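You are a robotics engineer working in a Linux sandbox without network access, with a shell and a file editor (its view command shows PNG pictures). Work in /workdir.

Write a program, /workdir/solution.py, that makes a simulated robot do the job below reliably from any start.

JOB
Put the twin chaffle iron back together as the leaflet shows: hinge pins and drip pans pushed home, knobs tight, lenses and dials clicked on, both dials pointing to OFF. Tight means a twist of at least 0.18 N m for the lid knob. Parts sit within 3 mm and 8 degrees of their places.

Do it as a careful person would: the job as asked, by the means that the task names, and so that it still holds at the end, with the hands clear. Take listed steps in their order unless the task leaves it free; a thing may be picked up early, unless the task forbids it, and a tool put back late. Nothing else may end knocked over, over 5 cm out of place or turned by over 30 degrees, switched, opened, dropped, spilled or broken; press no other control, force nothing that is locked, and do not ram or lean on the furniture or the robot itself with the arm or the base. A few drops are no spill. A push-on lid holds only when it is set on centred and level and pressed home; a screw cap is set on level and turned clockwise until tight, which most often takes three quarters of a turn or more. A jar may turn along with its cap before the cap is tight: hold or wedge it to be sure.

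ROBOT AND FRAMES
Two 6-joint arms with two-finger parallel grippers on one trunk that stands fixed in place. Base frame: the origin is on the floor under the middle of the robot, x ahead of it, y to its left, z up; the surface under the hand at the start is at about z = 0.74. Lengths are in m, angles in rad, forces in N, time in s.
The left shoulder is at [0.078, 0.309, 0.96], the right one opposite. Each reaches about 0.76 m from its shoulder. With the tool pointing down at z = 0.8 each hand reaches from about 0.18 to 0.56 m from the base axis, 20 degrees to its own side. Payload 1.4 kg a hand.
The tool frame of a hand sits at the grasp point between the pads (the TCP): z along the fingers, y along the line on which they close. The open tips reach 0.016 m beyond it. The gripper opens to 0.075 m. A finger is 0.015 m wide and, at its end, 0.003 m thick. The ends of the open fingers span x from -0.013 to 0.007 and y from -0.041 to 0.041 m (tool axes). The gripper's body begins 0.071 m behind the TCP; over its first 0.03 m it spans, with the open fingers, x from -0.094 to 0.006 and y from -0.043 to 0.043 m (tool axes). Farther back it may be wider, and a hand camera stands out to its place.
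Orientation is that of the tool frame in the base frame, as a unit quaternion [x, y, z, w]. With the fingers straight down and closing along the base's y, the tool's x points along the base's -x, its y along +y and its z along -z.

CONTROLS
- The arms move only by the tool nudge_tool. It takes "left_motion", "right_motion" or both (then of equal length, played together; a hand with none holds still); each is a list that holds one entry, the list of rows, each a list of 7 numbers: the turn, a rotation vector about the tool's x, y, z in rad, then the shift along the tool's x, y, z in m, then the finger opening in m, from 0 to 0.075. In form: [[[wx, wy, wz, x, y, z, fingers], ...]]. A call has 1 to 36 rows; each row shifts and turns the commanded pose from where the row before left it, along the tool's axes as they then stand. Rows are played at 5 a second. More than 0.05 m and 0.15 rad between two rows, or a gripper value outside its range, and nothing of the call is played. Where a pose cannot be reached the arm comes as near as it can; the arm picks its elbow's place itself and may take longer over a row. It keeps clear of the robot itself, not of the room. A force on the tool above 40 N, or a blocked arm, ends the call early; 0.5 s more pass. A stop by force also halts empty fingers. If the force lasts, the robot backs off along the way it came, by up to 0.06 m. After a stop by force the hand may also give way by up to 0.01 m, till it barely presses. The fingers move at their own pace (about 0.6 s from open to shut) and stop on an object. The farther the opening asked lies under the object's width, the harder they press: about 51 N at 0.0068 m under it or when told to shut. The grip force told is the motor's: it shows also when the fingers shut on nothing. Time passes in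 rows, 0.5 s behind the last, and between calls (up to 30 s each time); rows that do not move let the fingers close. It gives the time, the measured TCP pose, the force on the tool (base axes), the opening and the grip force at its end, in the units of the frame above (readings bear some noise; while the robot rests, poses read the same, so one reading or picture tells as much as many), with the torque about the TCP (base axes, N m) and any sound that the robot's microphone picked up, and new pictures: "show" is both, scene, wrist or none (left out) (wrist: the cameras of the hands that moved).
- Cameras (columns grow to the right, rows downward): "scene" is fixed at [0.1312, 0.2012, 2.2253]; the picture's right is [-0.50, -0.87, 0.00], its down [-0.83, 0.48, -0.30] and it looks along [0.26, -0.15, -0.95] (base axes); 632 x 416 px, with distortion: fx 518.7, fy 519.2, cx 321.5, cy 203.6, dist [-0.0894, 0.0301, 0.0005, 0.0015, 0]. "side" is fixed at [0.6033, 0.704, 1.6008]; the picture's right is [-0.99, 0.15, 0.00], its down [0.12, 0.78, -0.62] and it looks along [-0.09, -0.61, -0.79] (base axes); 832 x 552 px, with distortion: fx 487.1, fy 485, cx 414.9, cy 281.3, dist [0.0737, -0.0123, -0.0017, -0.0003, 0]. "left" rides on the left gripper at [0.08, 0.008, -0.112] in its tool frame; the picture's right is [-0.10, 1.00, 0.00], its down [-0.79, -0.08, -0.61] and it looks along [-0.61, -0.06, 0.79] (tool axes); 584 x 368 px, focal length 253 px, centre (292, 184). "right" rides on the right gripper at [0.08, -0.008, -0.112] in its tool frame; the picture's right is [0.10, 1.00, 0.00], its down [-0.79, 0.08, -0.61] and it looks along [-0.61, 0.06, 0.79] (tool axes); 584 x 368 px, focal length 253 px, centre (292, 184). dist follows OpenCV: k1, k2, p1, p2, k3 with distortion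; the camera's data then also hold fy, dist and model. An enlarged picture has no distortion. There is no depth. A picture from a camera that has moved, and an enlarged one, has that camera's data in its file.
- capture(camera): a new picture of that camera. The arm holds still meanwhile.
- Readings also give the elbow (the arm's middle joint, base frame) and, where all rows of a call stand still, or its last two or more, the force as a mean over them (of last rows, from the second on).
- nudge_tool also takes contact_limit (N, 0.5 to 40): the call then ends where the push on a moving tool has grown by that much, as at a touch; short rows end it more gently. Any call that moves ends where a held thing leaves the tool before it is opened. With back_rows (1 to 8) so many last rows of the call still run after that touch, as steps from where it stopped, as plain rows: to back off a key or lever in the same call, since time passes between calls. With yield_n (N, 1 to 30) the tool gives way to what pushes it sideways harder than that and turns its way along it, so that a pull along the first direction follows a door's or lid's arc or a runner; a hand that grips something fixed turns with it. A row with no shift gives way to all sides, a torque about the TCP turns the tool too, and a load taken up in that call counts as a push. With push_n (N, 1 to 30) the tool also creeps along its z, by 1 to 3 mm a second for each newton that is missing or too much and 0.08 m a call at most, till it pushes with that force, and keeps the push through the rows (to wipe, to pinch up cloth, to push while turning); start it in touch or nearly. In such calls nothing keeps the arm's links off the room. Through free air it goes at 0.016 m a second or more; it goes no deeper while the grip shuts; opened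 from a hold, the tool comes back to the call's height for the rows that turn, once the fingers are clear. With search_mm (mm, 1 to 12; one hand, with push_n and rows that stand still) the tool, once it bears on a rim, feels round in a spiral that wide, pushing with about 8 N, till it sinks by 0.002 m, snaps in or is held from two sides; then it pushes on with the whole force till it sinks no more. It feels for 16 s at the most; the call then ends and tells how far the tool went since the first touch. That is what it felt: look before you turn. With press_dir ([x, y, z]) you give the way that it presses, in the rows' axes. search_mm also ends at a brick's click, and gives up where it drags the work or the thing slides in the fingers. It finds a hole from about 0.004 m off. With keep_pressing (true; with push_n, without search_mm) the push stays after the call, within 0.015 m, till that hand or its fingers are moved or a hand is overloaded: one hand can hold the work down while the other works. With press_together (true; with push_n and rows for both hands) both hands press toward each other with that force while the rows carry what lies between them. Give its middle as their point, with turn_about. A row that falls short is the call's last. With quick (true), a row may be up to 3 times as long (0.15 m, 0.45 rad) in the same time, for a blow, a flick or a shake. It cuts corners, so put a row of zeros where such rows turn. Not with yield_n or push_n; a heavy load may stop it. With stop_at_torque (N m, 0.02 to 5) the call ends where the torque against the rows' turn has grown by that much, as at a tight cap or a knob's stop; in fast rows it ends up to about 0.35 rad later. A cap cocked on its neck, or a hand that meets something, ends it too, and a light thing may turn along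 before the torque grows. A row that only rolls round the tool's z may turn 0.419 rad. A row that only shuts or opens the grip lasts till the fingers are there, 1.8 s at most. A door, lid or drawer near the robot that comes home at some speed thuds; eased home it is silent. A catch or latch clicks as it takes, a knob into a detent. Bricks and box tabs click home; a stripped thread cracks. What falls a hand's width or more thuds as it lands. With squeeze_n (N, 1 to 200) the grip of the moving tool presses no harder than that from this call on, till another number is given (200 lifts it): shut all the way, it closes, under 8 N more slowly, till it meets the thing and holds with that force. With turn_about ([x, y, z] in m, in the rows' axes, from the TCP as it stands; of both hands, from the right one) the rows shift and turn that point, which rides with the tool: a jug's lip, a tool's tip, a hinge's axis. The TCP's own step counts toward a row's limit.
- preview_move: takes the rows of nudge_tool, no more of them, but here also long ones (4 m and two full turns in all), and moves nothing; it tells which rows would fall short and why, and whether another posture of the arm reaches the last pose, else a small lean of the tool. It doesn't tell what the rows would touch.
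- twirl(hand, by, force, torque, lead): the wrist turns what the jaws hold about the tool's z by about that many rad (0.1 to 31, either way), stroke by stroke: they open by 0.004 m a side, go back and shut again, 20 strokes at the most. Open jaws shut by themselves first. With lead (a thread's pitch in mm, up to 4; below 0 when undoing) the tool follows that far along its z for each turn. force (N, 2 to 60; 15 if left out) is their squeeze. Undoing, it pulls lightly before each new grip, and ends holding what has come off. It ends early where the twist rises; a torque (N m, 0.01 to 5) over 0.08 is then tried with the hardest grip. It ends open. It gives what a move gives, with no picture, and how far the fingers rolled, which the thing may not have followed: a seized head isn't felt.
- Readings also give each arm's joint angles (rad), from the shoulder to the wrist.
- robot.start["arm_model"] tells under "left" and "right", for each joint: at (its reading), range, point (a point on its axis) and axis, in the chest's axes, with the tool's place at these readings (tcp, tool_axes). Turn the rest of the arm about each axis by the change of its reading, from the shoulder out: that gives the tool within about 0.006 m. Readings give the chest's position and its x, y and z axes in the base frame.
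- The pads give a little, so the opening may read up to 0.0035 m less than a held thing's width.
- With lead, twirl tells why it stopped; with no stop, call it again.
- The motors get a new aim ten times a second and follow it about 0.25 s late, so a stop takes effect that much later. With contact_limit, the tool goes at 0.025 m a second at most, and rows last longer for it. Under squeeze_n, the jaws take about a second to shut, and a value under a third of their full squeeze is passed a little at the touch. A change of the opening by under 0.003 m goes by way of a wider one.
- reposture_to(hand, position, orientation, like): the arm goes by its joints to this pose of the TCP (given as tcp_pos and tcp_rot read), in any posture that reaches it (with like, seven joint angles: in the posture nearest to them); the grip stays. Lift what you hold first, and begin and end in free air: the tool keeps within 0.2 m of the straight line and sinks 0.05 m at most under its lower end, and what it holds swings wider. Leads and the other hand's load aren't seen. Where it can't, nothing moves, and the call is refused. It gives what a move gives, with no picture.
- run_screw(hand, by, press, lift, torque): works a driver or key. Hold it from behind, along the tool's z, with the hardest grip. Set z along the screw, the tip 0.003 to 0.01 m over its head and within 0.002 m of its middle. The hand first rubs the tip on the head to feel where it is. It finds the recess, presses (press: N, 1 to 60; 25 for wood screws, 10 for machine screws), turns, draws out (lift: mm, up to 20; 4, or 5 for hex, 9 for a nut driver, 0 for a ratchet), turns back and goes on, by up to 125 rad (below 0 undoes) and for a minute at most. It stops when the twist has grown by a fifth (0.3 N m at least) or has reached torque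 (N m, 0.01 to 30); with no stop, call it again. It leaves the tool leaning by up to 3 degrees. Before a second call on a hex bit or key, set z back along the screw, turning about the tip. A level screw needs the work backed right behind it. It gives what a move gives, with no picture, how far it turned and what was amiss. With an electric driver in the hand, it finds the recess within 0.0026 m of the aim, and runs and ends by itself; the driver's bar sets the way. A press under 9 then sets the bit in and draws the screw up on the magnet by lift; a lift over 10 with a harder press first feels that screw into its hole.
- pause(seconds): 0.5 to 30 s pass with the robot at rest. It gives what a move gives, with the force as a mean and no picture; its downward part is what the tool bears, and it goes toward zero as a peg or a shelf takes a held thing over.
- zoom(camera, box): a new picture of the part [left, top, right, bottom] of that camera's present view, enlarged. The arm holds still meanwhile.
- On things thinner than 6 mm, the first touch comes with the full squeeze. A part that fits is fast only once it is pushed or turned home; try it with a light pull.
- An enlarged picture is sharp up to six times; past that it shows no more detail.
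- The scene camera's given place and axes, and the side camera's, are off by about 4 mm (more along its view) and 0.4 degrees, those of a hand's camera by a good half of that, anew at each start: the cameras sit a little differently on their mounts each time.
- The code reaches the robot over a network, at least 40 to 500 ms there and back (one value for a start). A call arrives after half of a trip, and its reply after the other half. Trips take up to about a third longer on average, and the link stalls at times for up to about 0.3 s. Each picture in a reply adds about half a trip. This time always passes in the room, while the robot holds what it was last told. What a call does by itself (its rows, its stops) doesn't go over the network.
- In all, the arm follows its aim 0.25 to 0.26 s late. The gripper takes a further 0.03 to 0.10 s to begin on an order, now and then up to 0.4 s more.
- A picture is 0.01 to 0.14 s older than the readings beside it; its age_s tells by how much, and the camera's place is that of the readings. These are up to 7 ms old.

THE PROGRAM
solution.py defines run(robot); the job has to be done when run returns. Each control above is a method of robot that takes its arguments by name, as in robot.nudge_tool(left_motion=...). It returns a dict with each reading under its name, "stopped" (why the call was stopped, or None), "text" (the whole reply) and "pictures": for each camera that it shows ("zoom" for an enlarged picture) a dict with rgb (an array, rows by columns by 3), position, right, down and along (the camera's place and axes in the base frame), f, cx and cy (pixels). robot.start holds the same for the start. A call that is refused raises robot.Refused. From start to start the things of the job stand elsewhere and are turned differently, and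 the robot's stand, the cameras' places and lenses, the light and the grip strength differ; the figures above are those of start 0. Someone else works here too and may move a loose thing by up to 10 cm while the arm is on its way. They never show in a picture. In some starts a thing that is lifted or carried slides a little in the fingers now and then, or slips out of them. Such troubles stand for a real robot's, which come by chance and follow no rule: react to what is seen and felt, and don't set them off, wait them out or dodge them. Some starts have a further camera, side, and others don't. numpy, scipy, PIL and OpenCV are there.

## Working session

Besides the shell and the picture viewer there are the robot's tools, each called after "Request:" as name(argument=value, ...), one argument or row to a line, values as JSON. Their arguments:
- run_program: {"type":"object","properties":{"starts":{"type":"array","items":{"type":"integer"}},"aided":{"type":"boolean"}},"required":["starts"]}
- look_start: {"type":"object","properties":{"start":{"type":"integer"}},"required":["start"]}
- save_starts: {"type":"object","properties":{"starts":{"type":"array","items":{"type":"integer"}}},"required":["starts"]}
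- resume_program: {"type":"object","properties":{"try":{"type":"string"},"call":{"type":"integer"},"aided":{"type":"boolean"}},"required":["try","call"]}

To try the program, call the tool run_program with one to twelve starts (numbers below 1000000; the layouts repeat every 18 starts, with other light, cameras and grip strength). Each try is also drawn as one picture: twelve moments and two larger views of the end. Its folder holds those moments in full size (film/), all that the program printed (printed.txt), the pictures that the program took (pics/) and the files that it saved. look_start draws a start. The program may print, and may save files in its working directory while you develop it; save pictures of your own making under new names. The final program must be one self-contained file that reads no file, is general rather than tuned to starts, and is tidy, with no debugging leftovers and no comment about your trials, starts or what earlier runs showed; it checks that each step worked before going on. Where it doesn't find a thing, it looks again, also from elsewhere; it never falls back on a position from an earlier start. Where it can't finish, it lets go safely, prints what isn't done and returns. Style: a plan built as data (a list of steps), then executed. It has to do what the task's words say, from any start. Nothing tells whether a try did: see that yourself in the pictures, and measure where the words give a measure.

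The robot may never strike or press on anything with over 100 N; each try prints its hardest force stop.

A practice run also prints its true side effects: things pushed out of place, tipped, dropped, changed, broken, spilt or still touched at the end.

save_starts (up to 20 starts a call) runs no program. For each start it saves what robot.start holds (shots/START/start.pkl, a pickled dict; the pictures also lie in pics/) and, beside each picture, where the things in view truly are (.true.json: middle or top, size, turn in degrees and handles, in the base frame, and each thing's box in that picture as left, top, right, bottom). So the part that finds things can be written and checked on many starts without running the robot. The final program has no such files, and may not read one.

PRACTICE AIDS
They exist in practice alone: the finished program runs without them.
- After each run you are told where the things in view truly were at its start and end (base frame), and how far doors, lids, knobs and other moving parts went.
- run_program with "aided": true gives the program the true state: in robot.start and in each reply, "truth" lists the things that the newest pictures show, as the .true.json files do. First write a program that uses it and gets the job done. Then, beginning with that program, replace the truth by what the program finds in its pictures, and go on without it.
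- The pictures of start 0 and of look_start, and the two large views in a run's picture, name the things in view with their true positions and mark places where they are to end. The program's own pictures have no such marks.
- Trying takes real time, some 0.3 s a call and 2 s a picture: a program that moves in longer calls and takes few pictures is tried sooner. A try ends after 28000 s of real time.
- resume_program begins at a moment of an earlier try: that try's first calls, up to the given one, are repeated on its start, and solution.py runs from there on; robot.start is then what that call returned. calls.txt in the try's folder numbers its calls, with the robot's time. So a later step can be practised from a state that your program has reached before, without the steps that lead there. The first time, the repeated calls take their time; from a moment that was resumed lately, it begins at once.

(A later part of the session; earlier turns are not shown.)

```bash
cd /workdir; cat src/i_hand.py src/j_planner.py
```

```text
# ---------------------------------------------------------------- an arm with its camera, among the things

TIPS = np.array([0.0, 0.0, 0.016])


def raised(pose, height):
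    return shift(0, 0, height) @ pose


def backed(tools, distance):
    """Tool poses drawn back upward in the plane of their fingers."""
    out = tools.copy()
    out[..., :3, 3] += distance * unit(UP - tools[..., :3, 1] * tools[..., 2:3, 1])
    return out


class Hand(Arm):
    """Travels clear of the things, looks at them, and keeps track of the part that it holds."""
    MOUNTS = {1: (-0.4966, -0.5477, 1.6011), -1: (-0.5332, -0.4838, 1.4148)}
    FINGERS_BOX = [146, 110, 438, 294]

    def __init__(self, robot, name, world):
        super().__init__(robot, name)
        self.world, self.load, self.held, self.table_colour = world, None, None, None
        self.mount = twisted(shift(0.0796, 0.0078 * self.side, -0.1118), np.r_[0, 0, 0, self.MOUNTS[self.side]])
        self.rest = shift(shoulder(self.side)) @ turn(2, 1.3 * self.side) @ shift(0.22, 0, 0.04) @ POINTING_DOWN

    def read(self, reply):
        super().read(reply)
        if getattr(self, "load", None):
            self.load.pose = self.pose @ self.held

    @property
    def solid(self):
        return hand_shape(min(self.width, WIDE)), self.pose

    def balls(self, opening):
        balls = hand_balls(opening)
        if self.load:
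            corners = apply(self.held, self.load.kind.shape.hull)
            balls = np.vstack([balls, np.c_[corners, np.full(len(corners), 3 * MM)]])
        return balls

    def travel(self, goal, opening=None, margin=0.012):
        """Goes to a pose, up at first and down at last, and no higher than it takes to clear all things."""
        balls = self.balls(max(self.width, opening or 0))
        start, end = self.calibration.true_joints(np.array([self.pose, goal]))
        count = 2 + math.ceil(np.abs(end - start) @ (0.5, 0.4, 0.3, 0.15, 0.12, 0.08) / 0.025)
        foot, seat = self.calibration.ends()
        path = np.array([foot @ chain(self.side, start + (end - start) * share)[0] @ seat
                         for share in 0.5 - 0.5 * np.cos(np.linspace(0, math.pi, count))])
        lifts, solids = np.zeros(count), self.world.solids(self.load)
        for _ in range(30):
            poses = path.copy()
            poses[:, 2, 3] += lifts
            close = (self.world.gaps(poses, balls, solids) < margin) | (body_gap(poses) < 0.02)
            if not close.any():
                break
            lifts += 0.008 * close
            lifts = np.minimum(np.maximum.accumulate(lifts), np.maximum.accumulate(lifts[::-1])[::-1])
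        else:
            raise Setback("there is no free way")
        path[:, 2, 3] += np.max([np.pad(lifts, 2, "edge")[i:i + count] for i in range(5)], axis=0)
        self.follow([*self.steps(self.pose, path[0]), *path, *self.steps(path[-1], goal)], opening=opening)

    @staticmethod
    def steps(start, end, length=0.015):
        """Poses along a line that slow down toward its end."""
        twist = twist_between(start, end)
        count = 2 + int(1.6 * max(np.linalg.norm(twist[:3]), 0.15 * np.linalg.norm(twist[3:])) / length)
        return [twisted(start, twist * math.sin(0.5 * math.pi * i / (count + 0.5)) / math.sin(0.5 * math.pi * count / (count + 0.5)))
                for i in range(1, count + 1)]

    def glide(self, goal, length=0.012, **options):
        self.follow(self.steps(self.pose, goal, length), **options)

    def settle(self, goal, within):
        """Glides to a pose and corrects until the fingertips read as being there."""
        for _ in range(3):
            self.glide(goal, 0.006)
            if np.linalg.norm(apply(goal, TIPS) - apply(self.pose, TIPS)) < within:
                break

    def grip(self, opening, **options):
        if not self.in_step:
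            self.fall_in_step(self.joints + self.lag.state[:6])
        self.play([self.aim], opening, **options)

    def park(self):
        if np.linalg.norm(self.pose[:3, 3] - self.rest[:3, 3]) > 0.05:
            self.travel(self.rest, margin=0.025)

    def doubt(self, point):
        """The covariance of the hand's pose, as a twist about this point."""
        pose, slope = self.calibration.tool(self.joints)
        return carried(slope @ self.calibration.cover @ slope.T, pose[:3, 3], point)

    def look(self):
        """Takes a picture; the table's speckles in it correct the arm's calibration."""
        view = View(self.robot.capture(camera=self.name)["pictures"][self.name], self.pose @ self.mount)
        eye = view.pose[:3, 3]
        bare = ~view.covered([self.solid, *self.world.solids()], 5)
        fit = self.world.map.locate(view, 4 * self.doubt(eye) + spread(1, 0.3), bare)
        if fit:
            seen = fit.pose @ inverse(self.mount)
            cover = carried(fit.cover + spread(0.3, 0.08), eye, seen[:3, 3])
            self.calibration.update(self.joints, seen, np.linalg.inv(cover))
            bare &= self.world.table_mask(view)
            self.table_colour = np.median(Colours.features(view.rgb[None, bare > 0][:, ::5])[0], 0)
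            self.read(self.reply)
        view.pose, view.located = self.pose @ self.mount, bool(fit)
        return view

    def close_views(self, points):
        """A wide picture and an enlarged one of these points."""
        view = self.look()
        box = zoom_box(view, np.clip(view.project(points)[0], 0, view.size), 4)
        return [view, View(self.robot.zoom(camera=self.name, box=box)["pictures"]["zoom"], view.pose)]

    def get_bearings(self):
        """Measures the camera's mount on the fingers, then the arm's errors from a few poses over the table."""
        for i, (reach, swing, heading, tilt) in enumerate(((0.33, 0, 0, 0), (0.42, -0.4, 0.4, 15), (0.45, 0.2, -0.7, 30),
                                                           (0.36, -0.3, -1.3, 0), (0.48, -0.1, -0.1, 25))):
            place = shoulder(self.side) + reach * np.array([math.cos(swing), self.side * math.sin(swing), 0])
            self.travel(shift(*place[:2], TABLE + 0.15) @ hand_turn(heading * self.side, tilt * DEG), WIDE, 0.029)
            if i == 0:
                view = View(self.robot.zoom(camera=self.name, box=self.FINGERS_BOX)["pictures"]["zoom"], self.mount)
                fit = fit_pose([view], hand_shape(WIDE), np.eye(4), spread((1.5, 1.5, 4), 0.25, self.mount))
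                self.mount = inverse(fit.pose) @ self.mount if fit.seen > 0.3 else self.mount
            self.look()

    def see(self, thing, views, shift_mm, turn_deg):
        """Fits a thing that does not move with the hand; the result holds in the hand's present reckoning."""
        cover = spread(shift_mm, turn_deg) + self.doubt(thing.pose[:3, 3])
        return self.fit(thing, views, thing.pose, cover)

    def see_load(self, views, shift_mm, turn_deg):
        """Fits the held part, which may have shifted along and turned about the tool's axes by so much."""
        cover = carried(spread(shift_mm, turn_deg, self.pose), apply(self.pose, (0, 0, 0.01)), self.load.pose[:3, 3])
        return self.fit(self.load, views, self.load.pose, cover)

    def fit(self, thing, views, prior, cover):
        fit = fit_pose(views, thing.kind.shape, prior, cover, [self.solid, *self.world.solids(thing)])
        turned = pointing(views, fit.pose) if thing.kind is DIAL else None
        fit.pose = fit.pose if turned is None else turned
        return fit

    def hold(self, thing, pose):
        self.load, self.held, thing.pose = thing, inverse(self.pose) @ pose, pose
        self.burden = self.held[:3, 3]

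    def unload(self):
        self.load = None
        self.lag.weigh(0, 0)

    def shows(self, view, thing, pose):
        """How well the thing's colours show at this pose; None if too little of it is in view."""
        colours, odds, total = Colours(view, self.table_colour), [], 0
        for colour, spots in thing.kind.shape.spots.items():
            if colour != "table":
                points, total = apply(pose, spots), total + len(spots)
                free = view.inside(view.project(points)[0], 2)
                for shape, place in (self.solid, *self.world.solids(thing)):
                    free &= ~shape.hides(apply(inverse(place), points), apply(inverse(place), view.pose[:3, 3]))
                odds += list(colours.at(colour, points[None])[0, free])
        return np.mean(odds) if len(odds) > 0.3 * total else None


# ---------------------------------------------------------------- choosing hands, grips and stopovers

PLAY = 6 * MM


@dataclass
class Move:
    """One carry: a hand takes a thing by one of its grips to the stopover or, with none, to its seat."""
    cost: float
    hand: Hand
    thing: Thing
    grip: int
    stopover: np.ndarray = None


def seatings(step):
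    """Poses in the base's frame at which a part may be let go, each with a cost."""
    rolls = {0: 0, 60: 1, -60: 1, 30: 4, -30: 4, 15: 4, -15: 4, 45: 4, -45: 4} if step.kind is PIN else {0: 0}
    shorts = (6, 12, 18) if step.finish == "shove" else (0,)
    return [(shift(-step.way * short * MM) @ step.seat @ shift(0, 0, 8 * MM) @ turn(0, roll * DEG) @ shift(0, 0, -8 * MM),
             cost + short / 8) for roll, cost in rolls.items() for short in shorts]


def touches(point, way, depth):
    """Poses at which the shut fingertips, reaching this deep below a point, touch it when they come along the way.

    A pose costs more the higher up on the fingers the touch is.
    """
    family = grips((point / MM - (0, 0, depth / MM), 0, ANY, 0, 0))
    z, least, most, thick = np.array(FINGER)[::-1].T
    cuts = np.linspace(16, -30, 24)
    outline = np.vstack([np.c_[np.interp(cuts, z, x), side * np.interp(cuts, z, y), cuts]
                         for x, y in ((least, 0 * thick + 3), (most, thick)) for side in (1, -1)]) * MM
    points = apply(family.poses, outline) - point
    ahead = np.where(points[..., 2] < depth, points @ way, -1)
    family.poses[:, :3, 3] -= np.outer(ahead.max(1), way)
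    family.costs += (ahead.max(1) - np.where(points[..., 2] < 0, ahead, -1).max(1)) / (2 * MM)
    return family


class Planner:
    def __init__(self, world, hands):
        self.world, self.hands = world, hands

    @staticmethod
    def reach_costs(hand, tools):
        room = np.minimum(hand.calibration.room(tools), hand.calibration.room(backed(tools, 0.02)) + 0.03)
        return np.where(room > 0.02, (0.14 / np.maximum(room, 0.02)) ** 2, np.inf)

    def costs(self, hand, tools, openings, solids, costs=0.0):
        """The cost of each tool pose for being near a joint's end or a thing; infinite if it cannot be taken."""
        costs = costs + self.reach_costs(hand, tools)
        for opening in np.unique(openings):
            pick = np.flatnonzero(np.isfinite(costs) & (openings == opening))
            gaps = self.world.gaps(tools[pick], hand_balls(min(opening, WIDE)), solids, 5 * MM) / MM
            costs[pick] += np.where(gaps > -1.5, np.interp(gaps, (-1.5, 0.3, 1, 2, 5), (60, 8, 2.5, 1, 0)), np.inf)
        return costs

    def take_costs(self, hand, thing, pose, costs=0.0):
        grips = thing.kind.grips
        return self.costs(hand, pose @ grips.poses, grips.widths + 2 * PLAY, self.world.solids(thing), costs + grips.costs)

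    def seat_costs(self, hand, thing, step, seats, grips, widths):
        """Costs of putting a thing on each of these seats with the grip of the same rank, over the whole way in."""
        base, solids = self.world.base.pose, self.world.solids(thing)
        entries = step.seat[:3, 3] - step.way * (step.entry + 4) * MM
        starts = seats.copy()
        starts[:, :3, 3] += np.outer((entries - seats[:, :3, 3]) @ step.way, step.way)
        costs = 0.5 * self.costs(hand, base @ starts @ grips, widths, solids)
        return self.costs(hand, base @ seats @ grips, widths + PLAY, solids, costs)

    def best_seat_costs(self, hand, thing, step):
        """For each grip of a thing, the cost of its best way into the seat."""
        grips = thing.kind.grips
        costs = np.min([cost + self.seat_costs(hand, thing, step, np.tile(seat, (len(grips.poses), 1, 1)), grips.poses, grips.widths)
                        for seat, cost in seatings(step)], axis=0)
        return costs if thing.kind.repeat else np.tile(costs.reshape(len(ANY), -1).min(0), len(ANY))

    def best_seat(self, hand, step, near=None):
        """The best seat for the part as the hand now holds it; one that is turned little from a given pose."""
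        yaws = [0] if step.kind.repeat else np.arange(0, 360, 5) * DEG
        seats, costs = map(np.array, zip(*[(seat @ turn(2, yaw), cost) for seat, cost in seatings(step) for yaw in yaws]))
        if near is not None:
            costs = costs + 10 * np.linalg.norm((self.world.base.pose @ seats - near)[:, :3, :3], axis=(1, 2))
        costs = costs + self.seat_costs(hand, hand.load, step, seats, inverse(hand.held), np.full(len(seats), hand.width))
        if np.isinf(costs.min()):
            raise Setback(f"the {step} cannot be put in from this grip")
        return seats[costs.argmin()]

    def best_push(self, thing, point, way, distance, depth):
        """The hand and its first pose for pushing a thing at this point by this distance along the way, with the cost."""
        family, best = touches(point, way, depth), []
        for hand in self.hands:
            costs = family.costs
            for along in (-8 * MM, distance / 2, distance + 3 * MM):
                costs = self.costs(hand, shift(along * way) @ family.poses, family.widths, self.world.solids(thing), costs)
            best.append((costs.min(), hand, family.poses[costs.argmin()]))
        return min(best, key=lambda choice: choice[0])

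    def best_stroke(self, thing):
        """The hand and the row of grips, in a round thing's frame, by which it is turned clockwise farthest at a time."""
        grips, best = thing.kind.grips, (np.inf, None, None)
        for hand in self.hands:
            costs = self.costs(hand, thing.pose @ grips.poses, grips.widths + 3 * PLAY, self.world.solids(thing), grips.costs)
            for count in range(3, 16):
                runs = (np.arange(len(ANY))[:, None] - np.arange(count)) % len(ANY)
                runs = np.arange(len(costs)).reshape(len(ANY), -1)[runs].swapaxes(1, 2).reshape(-1, count)
                scores = costs[runs].max(1) + costs[runs].mean(1) + 40 / (count - 1)
                best = min(best, (scores.min(), hand, grips.poses[runs[scores.argmin()]]), key=lambda choice: choice[0])
        return best

    def viewpoints(self, thing):
        """Hands with poses from which they see a thing from above, the best first and each from another side."""
        top = apply(thing.pose, thing.kind.shape.hull).max(0)[2]
        family, choices = grips((np.r_[thing.pose[:2, 3], top + 0.04] / MM, 60, ANY, 0, 0)), []
        for hand in self.hands:
            costs = self.costs(hand, family.poses, family.widths, self.world.solids(), family.costs)
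            choices += [(cost, hand, pose) for cost, pose in zip(costs, family.poses) if cost < 20]
        while choices:
            _, hand, pose = min(choices, key=lambda choice: choice[0])
            yield hand, pose
            choices = [choice for choice in choices if choice[2][:3, 1] @ pose[:3, 1] < 0.6]

    def stopovers(self, thing):
        """Poses on the table where the thing would stand well clear of the edge and of all else."""
        x, y, yaw = mesh(np.arange(0.2, 0.66, 0.02), np.arange(-0.6, 0.61, 0.025), np.arange(0, 360, 20) * DEG).T
        poses = flat_pose(x, y, TABLE, yaw)[::1 if thing.kind.repeat else 18]
        corners = thing.kind.shape.hull[:, :2]
        corners = np.vstack([corners[ConvexHull(corners).vertices], [0, 0]])
        free = np.zeros((500, 800), np.uint8)
        cv2.fillConvexPoly(free, ((self.world.top + (0, 0.8)) / (2 * MM))[:, ::-1].astype(np.int32), 1)
        for shape, pose in self.world.solids(thing):
            cv2.fillConvexPoly(free, cv2.convexHull(((apply(pose, shape.hull)[:, 1::-1] + (0.8, 0)) / (2 * MM)).astype(np.int32)), 0)
        room = cv2.distanceTransform(free, cv2.DIST_L2, 3) * 2 * MM
        outline = np.vstack([corners, 0.5 * (corners + np.roll(corners, 1, 0)), 0.5 * corners])
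        cells = ((apply(poses, np.c_[outline, np.zeros(len(outline))])[..., :2] + (0, 0.8)) / (2 * MM)).astype(int)
        poses = poses[room[cells[..., 0], cells[..., 1]].min(1) > 0.014]
        return poses[np.random.default_rng(0).permutation(len(poses))[:700]]

    def via_stopover(self, thing, takes, gives):
        """The best first carry to a stopover, given each hand's costs for taking and for seating by each grip."""
        poses, grips = self.stopovers(thing), thing.kind.grips

        def quick(table):
            """For each stopover, the cost by reach alone."""
            best = np.full(len(poses), np.inf)
            for hand, costs in table.items():
                few = np.flatnonzero(np.isfinite(costs))
                few = few[::len(few) // 45 + 1]
                if len(few):
                    best = np.minimum(best, (costs[few] + self.reach_costs(hand, poses[:, None] @ grips.poses[few])).min(1))
            return best

        way = 6 * np.linalg.norm(poses[:, :3, 3] - thing.pose[:3, 3], axis=1)
        bounds, moves = quick(takes) + np.minimum(quick(gives), 50 + 50 * poses[:, 0, 3]) + way, []
        for i in np.argsort(bounds)[:40]:
            if np.isinf(bounds[i]) or sum(move.cost < 50 for move in moves) > 8:
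                break
            onward = min(self.take_costs(hand, thing, poses[i], costs).min() for hand, costs in gives.items())
            for hand, costs in takes.items():
                costs = self.take_costs(hand, thing, poses[i], costs - grips.costs)
                moves.append(Move(8 + costs.min() + min(onward, 50 + 50 * poses[i, 0, 3]) + way[i], hand, thing, costs.argmin(), poses[i]))
        return moves

    def best_move(self, step, things):
        """The next carry that brings one of the things toward the step's seat, or None if none can be gripped."""
        seat, moves, tables = (self.world.base.pose @ step.seat)[:3, 3], [], {}
        for thing in things:
            takes = {hand: self.take_costs(hand, thing, thing.pose) for hand in self.hands}
            gives = tables[things[0]][1] if tables else {hand: self.best_seat_costs(hand, thing, step) for hand in self.hands}
            tables[thing] = takes, gives
            way = 10 * np.linalg.norm(thing.pose[:3, 3] - seat)
            moves += [Move((takes[hand] + gives[hand]).min() + way, hand, thing, (takes[hand] + gives[hand]).argmin())
                      for hand in self.hands]
        if min(move.cost for move in moves) > 16:
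            for thing in things:
                for move in self.via_stopover(thing, *tables[thing]):
                    move.cost += 10 * np.linalg.norm(move.stopover[:3, 3] - seat)
                    moves.append(move)
        best = min(moves, key=lambda move: move.cost)
        return best if np.isfinite(best.cost) else None
```

```bash
cd /workdir; cat src/e_arm.py src/h_world.py
```

```text
# ---------------------------------------------------------------- one arm

STIFFNESS = np.array([80.0, 80.0, 80.0, 10.0, 10.0, 10.0])
WIDE = 0.075


def quaternion_turn(quaternion):
    x, y, z, w = quaternion
    return rotation(unit([x, y, z]) * 2 * math.atan2(math.sqrt(x * x + y * y + z * z), w))


def turn_quaternion(matrix):
    vector = rotation_vector(matrix)
    angle = np.linalg.norm(vector)
    return [*(unit(vector) * math.sin(angle / 2)), math.cos(angle / 2)]


def weight_torques(side, joints):
    """Rough torques (N m) that the arm's own weight puts on its joints."""
    pose, points, axes = chain(side, joints)
    masses = np.array([0.0, 1.3, 1.0, 0.45, 0.4, 0.65])
    middles = np.vstack([(points[:4] + points[1:5]) / 2, points[4] + np.outer((0.02, 0.08), pose[:3, 2])])
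    beyond = np.cumsum(masses[::-1])[::-1]
    moment = np.cumsum((middles * masses[:, None])[::-1], 0)[::-1] - points * beyond[:, None]
    return 9.81 * (moment[:, 0] * axes[:, 1] - moment[:, 1] * axes[:, 0])


class Calibration:
    """Where the tool truly is for given joint readings: a Kalman filter over the arm's hidden errors.

    The state holds, for each joint, an offset, a sag under weight, a scale error, play and a passing
    error, and then the errors of the arm's foot and of the tool's seat.
    """
    MIDDLE = np.array([0.0, 0.4, 1.6, 0.7, 1.57, 0.0])
    JOINTS, PASSING, FOOT, SEAT = slice(0, 30), slice(24, 30), slice(30, 36), slice(36, 42)
    DRIFT = np.array([1.0, 1.0, 1.0, 1.8, 1.8, 1.8]) * 1e-3

    def __init__(self, side):
        self.side, self.state, self.way = side, np.zeros(42), np.zeros(6)
        self.state[6:24] = np.array([0, 0.7, 0, 5, 5, 0, 0, -1, 0, 0, -5, 0, -2.3, -0.5, -0.2, -0.3, -0.7, -0.4]) * 1e-3
        self.cover = np.diag(np.r_[[0.03] * 6, 0, 1e-3, 2e-3, 5e-3, 4e-3, 2e-3, [4e-3] * 6, [6e-4] * 6,
                                   self.DRIFT, [6e-3] * 3, 6e-3, 0.015, 6e-3, [2e-3] * 3, [5e-3] * 3] ** 2)

    def terms(self, joints):
        return np.hstack([np.diag(t) for t in (np.ones(6), weight_torques(self.side, joints),
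                                                joints - self.MIDDLE, self.way, np.ones(6))])

    def errors(self, joints):
        return self.terms(joints) @ self.state[self.JOINTS]

    def ends(self):
        foot = shift(shoulder(self.side))
        return twisted(foot, self.state[self.FOOT]) @ inverse(foot), twisted(np.eye(4), self.state[self.SEAT])

    def tool(self, joints):
        """The true tool pose and how it changes with the state."""
        foot, seat = self.ends()
        pose, points, axes = chain(self.side, joints + self.errors(joints))
        slope = np.hstack([jacobian(points, axes, pose[:3, 3]) @ self.terms(joints),
                           carry_twist(pose[:3, 3] - shoulder(self.side)), np.kron(np.eye(2), pose[:3, :3])])
        return foot @ pose @ seat, slope

    def true_joints(self, poses):
        foot, seat = self.ends()
        return solve_joints(self.side, inverse(foot) @ poses @ inverse(seat))

    def room(self, poses):
        """The room to spare, for the joints and from the robot's body, at each of these true tool poses."""
        true = self.true_joints(poses)
        room = np.minimum(joint_room(true), joint_room(true - self.errors(self.MIDDLE)))
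        return np.minimum(room, 10 * (body_gap(poses) - 0.018))

    def joints(self, pose):
        """The joint readings at which the tool is truly at this pose."""
        true = self.true_joints(pose)
        return true - self.errors(true - self.errors(true))

    def take_up_play(self, change):
        self.way = np.clip(self.way + change / 3e-3, -1, 1)

    def moved(self, distance):
        """The passing errors are forgotten as the joints move on."""
        keep = np.ones(42)
        keep[self.PASSING] = 0.9 * math.exp(-distance / 0.4)
        self.state *= keep
        self.cover *= np.outer(keep, keep)
        self.cover[self.PASSING, self.PASSING] += np.diag(self.DRIFT ** 2 * (1 - keep[self.PASSING] ** 2))

    def update(self, joints, seen, info):
        """Takes in a tool pose that was seen with this information matrix."""
        before = self.state.copy()
        for _ in range(3):
            pose, slope = self.tool(joints)
            gain = self.cover @ slope.T @ np.linalg.solve(info @ slope @ self.cover @ slope.T + np.eye(6), info)
            self.state = before + gain @ (twist_between(pose, seen) + slope @ (self.state - before))
        self.cover -= gain @ slope @ self.cover
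        self.cover = 0.5 * (self.cover + self.cover.T) + np.diag(np.r_[[2e-4] * 6, np.zeros(36)] ** 2)


class Lag:
    """How far the joints stay behind their commands: a Kalman filter over their sags, their frictions and the load's weight."""
    SCATTER = np.diag([0.9e-3, 3e-3, 1.3e-3, 1.8e-3, 0.8e-3, 1e-3]) ** 2
    WOBBLE = spread(0.55, 0.11)
    DRIFT = np.diag(np.r_[0.5, 1.5, 1.5, 1.5, 0.5, 0.5, [0.2] * 6, 0] * 1e-3) ** 2

    def __init__(self):
        self.state = np.array([0, -2, -1.5, 0, 0, 0, 3.7, 13.5, 7.5, 6, 4.3, 5.5, 0]) * 1e-3
        self.cover = np.diag(np.array([1, 3, 3, 3, 1, 1, 1, 2, 2, 2, 1, 1, 0]) * 1e-3) ** 2

    def weigh(self, newtons, doubt):
        self.cover[-1] = self.cover[:, -1] = 0
        self.state[-1], self.cover[-1, -1] = newtons, doubt ** 2

    def learn(self, terms, lags, going, slope):
        """Takes in the lags of the joints that were going; the slope is that of the tool's pose by the joints."""
        noise = np.linalg.inv(slope.T @ np.linalg.solve(self.WOBBLE, slope) + np.eye(6) / 0.04 ** 2) + self.SCATTER
        terms, miss = terms[going], (lags - terms @ self.state)[going]
        trust = np.linalg.inv(terms @ self.cover @ terms.T + noise[going][:, going])
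        gain = self.cover @ terms.T @ trust / max(1.0, miss @ trust @ miss / 15)
        self.state += gain @ miss
        self.cover -= gain @ terms @ self.cover


class Arm:
    """Moves one arm in true poses, allowing for its hidden errors, soft joints and friction."""
    STILL = np.array([0.6, 1.0, 1.2, 2.0, 2.0, 3.0]) * 1e-3

    def __init__(self, robot, name):
        self.robot, self.name, self.side = robot, name, 1 if name == "left" else -1
        self.calibration, self.lag = Calibration(self.side), Lag()
        self.opening, self.joints, self.burden, self.heard = WIDE, None, np.zeros(3), ""
        self.read(robot.start)
        self.aim, self.in_step = self.joints.copy(), False

    def read(self, reply):
        pose = shift(np.array(reply[self.name + "_tcp_pos"], float))
        pose[:3, :3] = quaternion_turn(reply[self.name + "_tcp_rot"])
        joints = np.array(reply[self.name + "_joint angles"], float)[[0, 1, 3, 4, 5, 6]]
        rough, points, axes = chain(self.side, joints)
        slope, trust = jacobian(points, axes, rough[:3, 3]), np.array([100, 100, 100, 2, 2, 2.0])
        joints += np.linalg.solve(slope.T * trust @ slope + np.eye(6), slope.T * trust @ twist_between(rough, pose))
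        if self.joints is not None:
            self.calibration.moved(np.linalg.norm(joints - self.joints))
        self.joints, self.reply, self.width = joints, reply, float(reply[self.name + "_width"])

    @property
    def pose(self):
        return self.calibration.tool(self.joints)[0]

    def fall_in_step(self, joints):
        """Goes to these joint angles by an absolute move, after which the commanded pose is known."""
        pose = chain(self.side, joints)[0]
        self.read(self.robot.reposture_to(hand=self.name, position=pose[:3, 3].tolist(),
                                          orientation=[float(v) for v in turn_quaternion(pose[:3, :3])],
                                          like=np.insert(joints, 2, 0.0).tolist()))
        self.aim, self.in_step = joints.copy(), True

    def play(self, aims, opening=None, **options):
        """Plays commanded joint angles, a row each; a stop of any kind is a setback."""
        self.opening = self.opening if opening is None else float(np.clip(opening, 0, WIDE))
        rows, last, before = [], self.aim, chain(self.side, self.aim)[0]
        for aim in np.clip(aims, JOINT_LOW + 0.003, JOINT_HIGH - 0.003):
            step = np.abs(aim - last)
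            size = twist_between(before, chain(self.side, aim)[0])
            count = math.ceil(max(np.linalg.norm(size[:3]) / 0.044, np.linalg.norm(size[3:]) / 0.135, step.max() / 0.25, 1))
            for share in np.arange(1, count + 1) / count:
                pose = chain(self.side, last + share * (aim - last))[0]
                change = inverse(before) @ pose
                rows.append([*rotation_vector(change[:3, :3]).tolist(), *change[:3, 3].tolist(), self.opening])
                before = pose
            last = aim
        for first in range(0, len(rows), 36):
            more = options if first + 36 >= len(rows) else {}
            self.read(self.robot.nudge_tool(**{self.name + "_motion": [rows[first:first + 36]]}, **more))
            self.heard += "".join(row for row in self.reply["text"].splitlines() if row.startswith("heard"))
            if self.reply["stopped"] or "out of reach" in self.reply["text"]:
                self.aim, self.in_step = self.joints.copy(), "now the measured one" in str(self.reply["stopped"])
                raise Setback(f"the {self.name} arm was stopped: {self.reply['stopped'] or 'out of reach'}")
        self.aim = last

    def yielding(self, joints, wrench, at):
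        """How far the commanded joints must lead to put this force and torque on a point (in tool axes)."""
        pose, points, axes = chain(self.side, joints)
        return jacobian(points, axes, apply(pose, at)).T @ wrench / STIFFNESS

    def lag_terms(self, joints, ways):
        return np.c_[np.eye(6), np.diag(ways), self.yielding(joints, np.r_[UP, 0, 0, 0], self.burden)]

    def follow(self, poses, wrench=None, at=(0, 0, 0), **options):
        """Passes true tool poses, a row each, leading each joint by its lag in the way that it goes.

        A wrench, built up along the way, presses on a point given in tool axes. With none the arm is
        in free air, and its lag is learnt.
        """
        if not self.in_step:
            self.fall_in_step(self.joints + self.lag.state[:6])
        aims, start, reached, ways = [], self.joints, self.joints, np.zeros(6)
        for i, pose in enumerate(poses):
            change = self.calibration.joints(pose) - reached
            going = np.abs(change) > self.STILL
            self.calibration.take_up_play(going * change)
            ways = np.where(going, np.sign(change), ways)
            reached = np.where(going, self.calibration.joints(pose), reached)
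            push = 0 if wrench is None else self.yielding(reached, wrench, at) * (i + 1) / len(poses)
            aims.append(reached + self.lag_terms(reached, ways) @ self.lag.state + push)
        self.play(aims + aims[-1:], **options)
        self.lag.cover += Lag.DRIFT * min(0.02 + np.linalg.norm(self.joints - start), 1)
        if wrench is None and ways.any():
            pose, points, axes = chain(self.side, self.joints)
            self.lag.learn(self.lag_terms(self.joints, ways), self.aim - self.joints, ways != 0, jacobian(points, axes, pose[:3, 3]))


# ---------------------------------------------------------------- what lies where

@dataclass(eq=False)
class Thing:
    """The base or a part. Once it has a step, it is on the base and moves with it; home is where it last stood on the table."""
    kind: Kind
    pose: np.ndarray
    step: object = None
    home: np.ndarray = None

    @property
    def solid(self):
        return self.kind.shape, self.pose

    @property
    def surround(self):
        return apply(self.pose, 1.3 * self.kind.shape.hull)


def level(pose, height=TABLE):
    return flat_pose(pose[0, 3], pose[1, 3], height, yaw_of(pose))


def zoom_box(view, pixels, most):
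    """The least box of the picture's own shape that holds the pixels, enlarging by so much at most."""
    half = view.size / 2 * np.clip((np.ptp(pixels, axis=0) / view.size).max(), 1 / most, 1)
    middle = np.clip((pixels.min(0) + pixels.max(0)) / 2, half, view.size - half)
    return [int(round(v)) for v in (*(middle - half), *(middle + half))]


class World:
    """The table and the things on it, as the scene camera and the hands have seen them."""
    SOUGHT = (TEAL, YELLOW, LOWER, UPPER, RING, PAN, KNOB, DIAL, LENS, PIN)

    def __init__(self, robot):
        self.robot, self.things, self.fixed = robot, [], []
        self.base = self.eye = self.map = self.top = self.box = self.last_glance = None

    def solids(self, *but):
        return self.fixed + [thing.solid for thing in self.things if thing not in but]

    def loose(self, kind):
        return [thing for thing in self.things if thing.kind is kind and thing.step is None]

    def part(self, step):
        return next((thing for thing in self.things if thing.step is step), None)

    def move_base(self, pose):
        change, self.base.pose = pose @ inverse(self.base.pose), pose
        for thing in self.things:
            if thing.step:
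                thing.pose = change @ thing.pose

    def gaps(self, poses, balls, solids, far=0.03):
        """For each pose, the least gap between the balls that ride with it and the table or these solids."""
        points = apply(poses, balls[:, :3]).reshape(-1, 3)
        radii = np.tile(balls[:, 3], len(poses))
        gaps = np.minimum(points[:, 2] - TABLE - radii, far)
        for shape, pose in solids:
            corners = apply(pose, shape.hull)
            outside = np.maximum(corners.min(0) - points, points - corners.max(0)).max(1)
            near = np.flatnonzero(outside - radii < gaps)
            gaps[near] = np.minimum(gaps[near], shape.distance(apply(inverse(pose), points[near])) - radii[near])
        return gaps.reshape(len(poses), len(balls)).min(1, initial=far)

    def overview(self):
        """Enlarged scene pictures that cover the arms' reach at about 1 mm a pixel."""
        wide = View(self.robot.capture(camera="scene")["pictures"]["scene"], self.eye)
        places = mesh(np.arange(0.13, 0.9, 0.02), np.arange(-0.74, 0.75, 0.02), [TABLE])
        pixels, depth = wide.project(places[np.hypot(places[:, 0], np.abs(places[:, 1]) - 0.3) < 0.9])
        pixels, times = pixels[wide.inside(pixels)], np.clip(np.median(depth) / wide.focal / MM, 1, 6)
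        self.box = zoom_box(wide, pixels, 6)
        size, boxes = 0.92 * wide.size / times, []
        rows = np.linspace(pixels[:, 1].min(), pixels[:, 1].max(), math.ceil(np.ptp(pixels[:, 1]) / size[1]) + 1)
        for top, bottom in zip(rows, rows[1:]):
            strip = pixels[(pixels[:, 1] >= top) & (pixels[:, 1] <= bottom), 0]
            columns = np.linspace(strip.min(), strip.max(), math.ceil(np.ptp(strip) / size[0]) + 1)
            boxes += [zoom_box(wide, np.array([[left, top], [right, bottom]]), times) for left, right in zip(columns, columns[1:])]
        return [View(self.robot.zoom(camera="scene", box=box)["pictures"]["zoom"], wide.pose) for box in boxes]

    def colours_on_table(self, view):
        """The colours of a view from above, with all ruled out but the table top; notes its outline and the leaflet."""
        middle = view.project(mesh(np.linspace(0.3, 0.7, 60), np.linspace(-0.45, 0.45, 120), [TABLE]))[0].astype(int)
        colours = Colours(view, np.median(Colours.features(view.rgb[None, middle[:, 1], middle[:, 0]])[0], 0))
        self.top = colours.largest("table")
        if len(self.top) < 3:
            raise Setback("the table is not in view")
        colours.rule_out(255 - self.table_mask(view))
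        paper = colours.largest("white")
        if len(paper) and np.ptp(paper[:, 1]) > 0.2:
            left, right = (paper[np.argmax(paper @ (-1, 0.5 * side))] for side in (1, -1))
            self.fixed = [(leaflet_shape(np.linalg.norm(left - right) / MM),
                           flat_pose(*(left + right) / 2, TABLE, math.atan2(right[0] - left[0], left[1] - right[1])))]
        colours.rule_out(view.covered(self.fixed, 4))
        return colours

    def table_mask(self, view):
        places = view.on_plane(mesh(*(np.arange(2, n, 4) for n in view.size)), TABLE)
        faces = ConvexHull(self.top).equations
        inside = ((places[:, :2] @ faces[:, :2].T + faces[:, 2]).max(1) < 0).reshape((view.size + 1) // 4).T
        return cv2.resize(inside.astype(np.uint8) * 255, tuple(view.size), interpolation=cv2.INTER_NEAREST)

    def find(self, kind, colours, others, doubt=0.0):
        """The pose of the likeliest thing of this kind that stands on the table in a view, or None."""
        view = colours.view
        for _ in range(3):
            pose, score = colours.best_place(kind, TABLE)
            if score < 0.45:
                break
            cover = spread((3, 3, 0.1), (0.05, 0.05, 0.3 / max(kind.shape.radius, 0.05))) + doubt
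            fits = [fit_pose([view], kind.shape, pose @ turn(2, flip), cover, others) for flip in (0, math.pi)[:1 + (kind is BASE)]]
            fit = max(fits, key=lambda fit: fit.seen)
            pose = pointing([view], fit.pose) if kind is DIAL else fit.pose
            colours.rule_out(view.covered([(kind.shape, fit.pose)], 3))
            if pose is not None and fit.seen * score > 0.2:
                return level(pose)
        return None

    def chart(self):
        """The first look: takes the scene camera's height from the base's size, finds the parts and maps the table."""
        views = self.overview()
        view = TableMap(views).view
        rough = self.find(BASE, self.colours_on_table(view), [])
        if rough is None:
            raise Setback("the base is not in view")
        seen = fit_pose(views, BASE.shape, rough, spread((4, 4, 8), (0.01, 0.01, 0.5))).pose
        self.eye = shift(0, 0, TABLE - seen[2, 3]) @ views[0].pose
        for view in views:
            view.pose = self.eye
        self.map = TableMap(views)
        self.survey(self.map.view)
        view = self.map.view
        self.map.learn((self.table_mask(view) & ~view.covered(self.solids(), 3)).T > 0)

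    def survey(self, view=None):
        """Finds the base and all loose parts anew."""
        view = view or TableMap(self.overview()).view
        colours = self.colours_on_table(view)
        placed = [thing for thing in self.things if thing.step]
        pose = self.find(BASE, colours, [])
        if pose is None:
            raise Setback("the base is not in view")
        self.base = self.base or Thing(BASE, pose)
        self.things = [self.base, *placed]
        self.move_base(pose)
        colours.rule_out(view.covered(self.solids(), 3))
        for kind in self.SOUGHT:
            for _ in range(self.missing(kind)):
                pose = self.find(kind, colours, self.solids())
                if pose is not None:
                    self.things.append(Thing(kind, pose))

    def missing(self, kind):
        return sum(step.kind is kind for step in PLAN) - sum(thing.kind is kind for thing in self.things)

    def glance(self):
        """Whether a loose thing has left the place where the last glance showed it."""
        view = View(self.robot.zoom(camera="scene", box=self.box)["pictures"]["zoom"], self.eye)
        now = cv2.blur(Colours.features(view.rgb), (3, 3)) / np.float32([0.06, 0.07, 0.3])
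        before, places = self.last_glance or (now, {})
        loose = {thing: thing.pose for thing in self.things if thing.step is None and thing is not self.base}
        self.last_glance = now, loose
        changed = np.linalg.norm(now - before - np.median(now - before, (0, 1)), axis=2) > 1.5
        shares = [changed[view.covered([thing.solid]) > 0].mean() for thing, pose in loose.items()
                  if thing in places and np.linalg.norm(twist_between(pose, places[thing])[:3]) < 4 * MM]
        note("glance", [round(float(share), 2) for share in shares if share > 0.02])
        return max(shares, default=0) > 0.25
```

```bash
cd /workdir; cat dev/hooks.py dev/r1.py dev/cfg.json dev/m.sh; cat src/a_geom.py
```

```text
import pickle, time, os, sys, json
np.set_printoptions(precision=1, suppress=True, linewidth=200)
exec(open('/workdir/dev/tools.py').read())
LOG = open('log.txt', 'w')
CTX = {'n': 0, 'calls': 0, 't': 0, 'truth': None}
CFG = json.load(open('/workdir/dev/cfg.json'))
def log(*a):
    print(*a, file=LOG, flush=True)
def mmv(t):
    return np.r_[t[:3] * 1e3, t[3:] / DEG].round(1) if len(t) == 6 else (np.asarray(t) * 1e3).round(1)
class Counted:
    def __init__(self, robot):
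        self._r = robot; self.start = robot.start; self.Refused = robot.Refused
    def __getattr__(self, name):
        f = getattr(self._r, name)
        def call(**k):
            CTX['calls'] += 1
            r = f(**k); CTX['t'] = r.get('time', CTX['t'])
            if r.get('truth'): CTX['truth'] = r['truth']
            for l in r['text'].split('\n'):
                if not l.startswith(('left', 'right', 'time', 'chest', 'stops so', 'stopped')) and name in ('nudge_tool', 'pause'): log('   TEXT', l[:200])
            return r
        return call
def note(what, *a):
    if a and isinstance(a[0], Thing):
        thing, views, fit, shows = a; CTX['n'] += 1
        sd = np.sqrt(np.diag(fit.cover))
        (CFG.get('fits', 1) or fit.seen < 0.4 or what == 'seated') and log(f' {what} #{CTX["n"]} {thing.kind.name} seen={fit.seen:.2f} n={fit.count} shows={shows if shows is None else round(float(shows),2)} d', mmv(twist_between(thing.pose, fit.pose)), 'sd', mmv(sd)[:3])
        if CFG.get('pics'):
            os.makedirs('o', exist_ok=True); J = CTX['job']
            h = min(J.hands, key=lambda h: np.linalg.norm(h.pose[:3, 3] - views[0].pose[:3, 3]))
            others = [h.solid] + J.world.solids(thing)
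            cv2.imwrite(f'o/{CTX["n"]:03d}.jpg', np.hstack([overlay(v, [(thing.kind.shape, fit.pose)], others=others) for v in views])[..., ::-1], [1, 92])
    elif what == 'move':
        st, m = a
        log(f'MOVE t={CTX["t"]:.0f} {st}', m and (m.hand.name, round(m.cost, 1), m.thing.pose[:2, 3].round(3).tolist(), 'grip', int(m.grip), 'tilt', round(math.degrees(math.acos(-m.thing.kind.grips.poses[m.grip][2, 2]))), m.stopover is not None and m.stopover[:2, 3].round(2).tolist()))
    elif what == 'truth':
        truth(*a)
    elif what == 'text':
        if CFG.get('text'): log(a[0])
    else:
        log(' ', what, *[mmv(x) if isinstance(x, np.ndarray) else x for x in a])
def truth(camera='scene', only=''):
    if not CTX['robot'].start.get('truth'): return
    CTX['robot'].capture(camera=camera); out = []
    b = [t for t in CTX['truth'] if 'base' in t['name']]
    if not b: return log('  TRUTH no base')
    B = CTX['job'].world.base.pose.copy(); B[:2, 3] = b[0]['centre'][:2]
    for t in CTX['truth']:
        c = apply(inverse(B), t['centre']) * 1e3
        if abs(c[0]) < 160 and abs(c[1]) < 140 and 'base' not in t['name'] and re.search(only, t['name']):
            out.append('%s(%.0f,%.0f,%.0f|%s)' % (t['name'].replace('waffle ', '').replace('iron ', ''), *c, '%.0f,%.0f' % (wrap(t['yaw'] * DEG - yaw_of(B)) / DEG, t['tilt'])))
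    log('  TRUTH', b[0]['centre'][:2], *out)
import re
_look = Hand.look
def look(self):
    before = self.pose; v = _look(self)
    if CFG.get('v', 0) or not v.located: log(f'    look {self.name} located={v.located} innov', mmv(twist_between(before, self.pose)))
    return v
Hand.look = look
_follow = Arm.follow
def follow(self, poses, wrench=None, *a, **k):
    try:
        return _follow(self, poses, wrench, *a, **k)
    finally:
        r = self.reply
        if CFG.get('v', 0) or r['stopped']: log(f'    {"press" if wrench is not None else "follow"} {self.name[0]} t={r["time"]:.0f} n={len(poses)} err', mmv(twist_between(poses[-1], self.pose)), 'lag', ((self.aim - self.joints) * 1e3).round(0), 'F', np.array(r[self.name + '_wrist_force']).round(0), 'w=%.1f' % (self.width * 1e3), r['stopped'] or '')
Arm.follow = follow
def _named():
    d = {k: v for k, v in globals().items() if isinstance(v, Kind) or (isinstance(v, type) and v.__module__ == Kind.__module__)}
    d.update({f'step{i}': s for i, s in enumerate(PLAN)}); d['robot'] = CTX['robot']
    return d
def save_state(job, name):
    ids = {id(v): k for k, v in _named().items()}
    class P(pickle.Pickler):
        def persistent_id(self, o): return ids.get(id(o))
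    m = job.world.map; job.world.map = None
    if not os.path.exists('map.pkl'):
        with open('map.pkl', 'wb') as f: P(f).dump(m)
    for h in job.hands: h.reply = {k: v for k, v in h.reply.items() if k != 'pictures'}
    with open(f'{name}.pkl', 'wb') as f: P(f).dump((job, CTX['calls']))
    job.world.map = m
    log(f'STATE {name} call={CTX["calls"]} t={CTX["t"]:.0f} cpu={time.process_time():.0f}')
def load_state(path):
    d = _named()
    class U(pickle.Unpickler):
        def persistent_load(self, k): return d[k]
    job, CTX['calls'] = U(open(path, 'rb')).load()
    job.world.map = U(open(os.path.join(os.path.dirname(path), 'map.pkl'), 'rb')).load()
    return job
def run(robot):
    CTX['robot'] = robot = Counted(robot)
    if CFG.get('resume'):
        job = CTX['job'] = load_state('/workdir/runs/%s/s%d.pkl' % tuple(CFG['resume'])); first = CFG['resume'][1]
    else:
        job = CTX['job'] = Job(robot); job.prepare(); first = 0
    for i in CFG.get('steps') or range(first, CFG.get('last', 18)):
        save_state(job, f's{i}')
        job.execute(PLAN[i])
    save_state(job, f's{i+1}')
    for h in job.hands: h.park()
{"pics":1,"fits":0}
#!/bin/bash
cd /workdir; cat src/[a-y]_*.py > solution.py; for f in "$@"; do cat dev/$f >> solution.py; done
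"""Puts the twin chaffle iron together as its leaflet shows.

The scene camera maps the table top and finds the parts. The speckles of that map and the
edges of the iron tell each hand camera where it truly is, which corrects the arms' readings.
Every part is measured in the fingers, set in place by feel, and looked at afterwards.
"""
import itertools
import math
from dataclasses import dataclass, field

import cv2
import numpy as np
from scipy.spatial import ConvexHull

cv2.setNumThreads(1)

MM = 1e-3
DEG = math.pi / 180
TABLE = 0.74
UP = np.array([0.0, 0.0, 1.0])


class Setback(Exception):
    """A move or a check did not come off; the step may be tried anew."""


# ---------------------------------------------------------------- poses

def unit(v):
    v = np.asarray(v, float)
    return v / np.maximum(np.linalg.norm(v, axis=-1, keepdims=True), 1e-12)


def wrap(angle):
    return (angle + math.pi) % (2 * math.pi) - math.pi


def rotation(vector):
    return cv2.Rodrigues(np.asarray(vector, float).reshape(3, 1))[0]


def rotation_vector(matrix):
    sine = 0.5 * np.array([matrix[2, 1] - matrix[1, 2], matrix[0, 2] - matrix[2, 0], matrix[1, 0] - matrix[0, 1]])
    size, cosine = np.linalg.norm(sine), 0.5 * (np.trace(matrix) - 1)
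    if cosine < -0.9:
        return cv2.Rodrigues(np.ascontiguousarray(matrix))[0].ravel()
    return sine * (math.atan2(size, cosine) / size if size > 1e-12 else 1.0)


def turn(axis, angle):
    """4 x 4 turns about the x, y or z axis (0, 1, 2), for one angle or an array of them."""
    angle = np.asarray(angle, float)
    out = np.zeros(angle.shape + (4, 4))
    i, j = (axis + 1) % 3, (axis + 2) % 3
    out[..., axis, axis] = out[..., 3, 3] = 1
    out[..., i, i] = out[..., j, j] = np.cos(angle)
    out[..., j, i] = np.sin(angle)
    out[..., i, j] = -out[..., j, i]
    return out


def shift(x, y=None, z=None):
    out = np.eye(4)
    out[:3, 3] = x if y is None else (x, y, z)
    return out


def flat_pose(x, y, z, yaw):
    """An upright pose, or an array of them."""
    out = turn(2, yaw + 0 * (x + y + z))
    out[..., 0, 3], out[..., 1, 3], out[..., 2, 3] = x, y, z
    return out


def inverse(pose):
    out = np.eye(4)
    out[:3, :3] = pose[:3, :3].T
    out[:3, 3] = -pose[:3, :3].T @ pose[:3, 3]
    return out


def apply(pose, points):
    """Points moved by one pose, or a row of points for each of an array of poses."""
    if pose.ndim == 2:
        return np.asarray(points, float) @ pose[:3, :3].T + pose[:3, 3]
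    return points @ pose[..., :3, :3].swapaxes(-1, -2) + pose[..., None, :3, 3]


def yaw_of(pose):
    return math.atan2(pose[1, 0] - pose[0, 1], pose[0, 0] + pose[1, 1])


def tilt_of(pose):
    return math.acos(min(1.0, max(-1.0, pose[2, 2])))


def twisted(pose, twist):
    """The pose shifted by twist[:3] and turned about its own origin by twist[3:], in outer axes."""
    out = pose.copy()
    out[:3, :3] = rotation(twist[3:]) @ pose[:3, :3]
    out[:3, 3] += twist[:3]
    return out


def twist_between(start, end):
    return np.r_[end[:3, 3] - start[:3, 3], rotation_vector(end[:3, :3] @ start[:3, :3].T)]


def lever(arms):
    """Matrices that take a twist about an origin to the motion of points at these offsets."""
    arms = np.asarray(arms, float)
    out = np.zeros(arms.shape[:-1] + (3, 6))
    for i in range(3):
        j, k = (i + 1) % 3, (i + 2) % 3
        out[..., i, i] = 1
        out[..., i, 3 + j] = arms[..., k]
        out[..., i, 3 + k] = -arms[..., j]
    return out


def carry_twist(offset):
    """Takes a twist about one origin to the same motion about an origin at this offset."""
    out = np.eye(6)
    out[:3] = lever(offset)
    return out


def spread(shift_mm, turn_deg, axes=None):
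    """Covariance of a twist with these standard deviations along and about the given axes."""
    sd = np.r_[np.broadcast_to(shift_mm, 3) * MM, np.broadcast_to(turn_deg, 3) * DEG]
    frame = np.kron(np.eye(2), np.eye(3) if axes is None else axes[:3, :3])
    return frame @ np.diag(sd ** 2) @ frame.T


def carried(cover, origin, point):
    """The covariance of a twist about one origin, as one about another point."""
    carry = carry_twist(point - origin)
    return carry @ cover @ carry.T


def line(start, end, steps):
    twist = twist_between(start, end)
    return [twisted(start, twist * (i + 1) / steps) for i in range(steps)]


# ---------------------------------------------------------------- arm kinematics

JOINT_LOW = np.array([-2.583, -1.535, 0.035, -1.535, 0.035, -2.059])
JOINT_HIGH = np.array([3.019, 2.059, 3.054, 1.535, 3.106, 2.059])
UPPER_ARM, FOREARM, ELBOW_BEND = 0.264, math.hypot(0.245, 0.06), math.atan2(0.06, 0.245)
WRIST_LINK, TOOL_OFFSET = 0.074, np.array([0.044, 0.0, 0.1663])
LINK_OFFSETS = [shift(0.02, 0, 0), shift(0, 0, UPPER_ARM), shift(-0.06, 0, 0.245), shift(0, 0, WRIST_LINK),
                np.eye(4), shift(TOOL_OFFSET)]
JOINT_AXES = (2, 1, 1, 1, 0, 2)
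POINTING_DOWN = np.diag([-1.0, 1.0, -1.0, 1.0])


def shoulder(side):
    """Side is 1 for the left arm and -1 for the right."""
    return np.array([0.06, 0.3 * side, 0.96])


def chain(side, joints):
    """Tool pose, joint positions and joint axes."""
    signs = (-side, 1, 1, 1, -side, -side)
    pose, points, axes = shift(shoulder(side)), np.zeros((6, 3)), np.zeros((6, 3))
    for i, axis in enumerate(JOINT_AXES):
        points[i], axes[i] = pose[:3, 3], signs[i] * pose[:3, axis]
        pose = pose @ turn(axis, signs[i] * (joints[i] - (math.pi / 2 if i == 4 else 0))) @ LINK_OFFSETS[i]
    return pose, points, axes


def jacobian(points, axes, at):
    return np.vstack([np.cross(axes, at - points).T, axes.T])


def solve_joints(side, poses):
    """Joint angles for one tool pose or an array of them; the arm is stretched toward what is out of reach."""
    turns = poses[..., :3, :3]
    wrist = poses[..., :3, 3] - turns @ TOOL_OFFSET - shoulder(side)
    swing = np.arctan2(wrist[..., 1], wrist[..., 0])
    local = turn(2, -swing)[..., :3, :3] @ turns
    pitch = np.arctan2(local[..., 0, 2], local[..., 2, 2]) % (2 * math.pi)
    lean = -np.arcsin(np.clip(local[..., 1, 2], -1, 1))
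    roll = np.arctan2(local[..., 1, 0], local[..., 1, 1])
    out = np.hypot(wrist[..., 0], wrist[..., 1]) - 0.02 - WRIST_LINK * np.sin(pitch)
    up = wrist[..., 2] - WRIST_LINK * np.cos(pitch)
    cosine = (out ** 2 + up ** 2 - UPPER_ARM ** 2 - FOREARM ** 2) / (2 * UPPER_ARM * FOREARM)
    elbow = np.arccos(np.clip(cosine, -1, math.cos(0.16)))
    lift = np.arctan2(out, up) - np.arctan2(FOREARM * np.sin(elbow), UPPER_ARM + FOREARM * np.cos(elbow))
    return np.stack([-side * swing, lift, elbow + ELBOW_BEND, pitch - lift - elbow - ELBOW_BEND,
                     math.pi / 2 - side * lean, -side * roll], -1)


def joint_room(joints):
    """How far the joints are from their ends (rad) and the arm from its full stretch (dm); negative if beyond."""
    room = np.minimum(joints - JOINT_LOW, JOINT_HIGH - joints).min(-1)
    return np.minimum(room, 10 * (UPPER_ARM + FOREARM) * (math.cos(0.08) - np.cos((joints[..., 2] - ELBOW_BEND) / 2)))


def body_gap(tools):
    """How far the hand, at each tool pose, keeps from the shelf that the arms stand on and from their feet."""
    balls = np.array([(-80, -32, -86, 26), (-80, 32, -86, 26), (-8, -32, -86, 26), (-8, 32, -86, 26), (-44, 0, -125, 40),
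                      (-44, 0, -185, 40), (80, 0, -112, 20), (0, 38, 12, 5), (0, -38, 12, 5), (-45, 0, -30, 45)]) * MM
    x, y, z = np.moveaxis(apply(tools, balls[:, :3]), -1, 0)
    shelf = np.maximum(np.maximum(x - 0.171, np.abs(y) - 0.43), z - 0.864)
    foot = np.maximum(np.hypot(x - 0.06, np.abs(y) - 0.3) - 0.068, z - 1.0)
    return (np.minimum(shelf, foot) - balls[:, 3]).min(-1)


def hand_turn(heading, tilt):
    """Fingers down with the camera at the back, leaning by tilt toward the heading."""
    return turn(2, heading) @ turn(1, -np.asarray(tilt, float)) @ POINTING_DOWN
```

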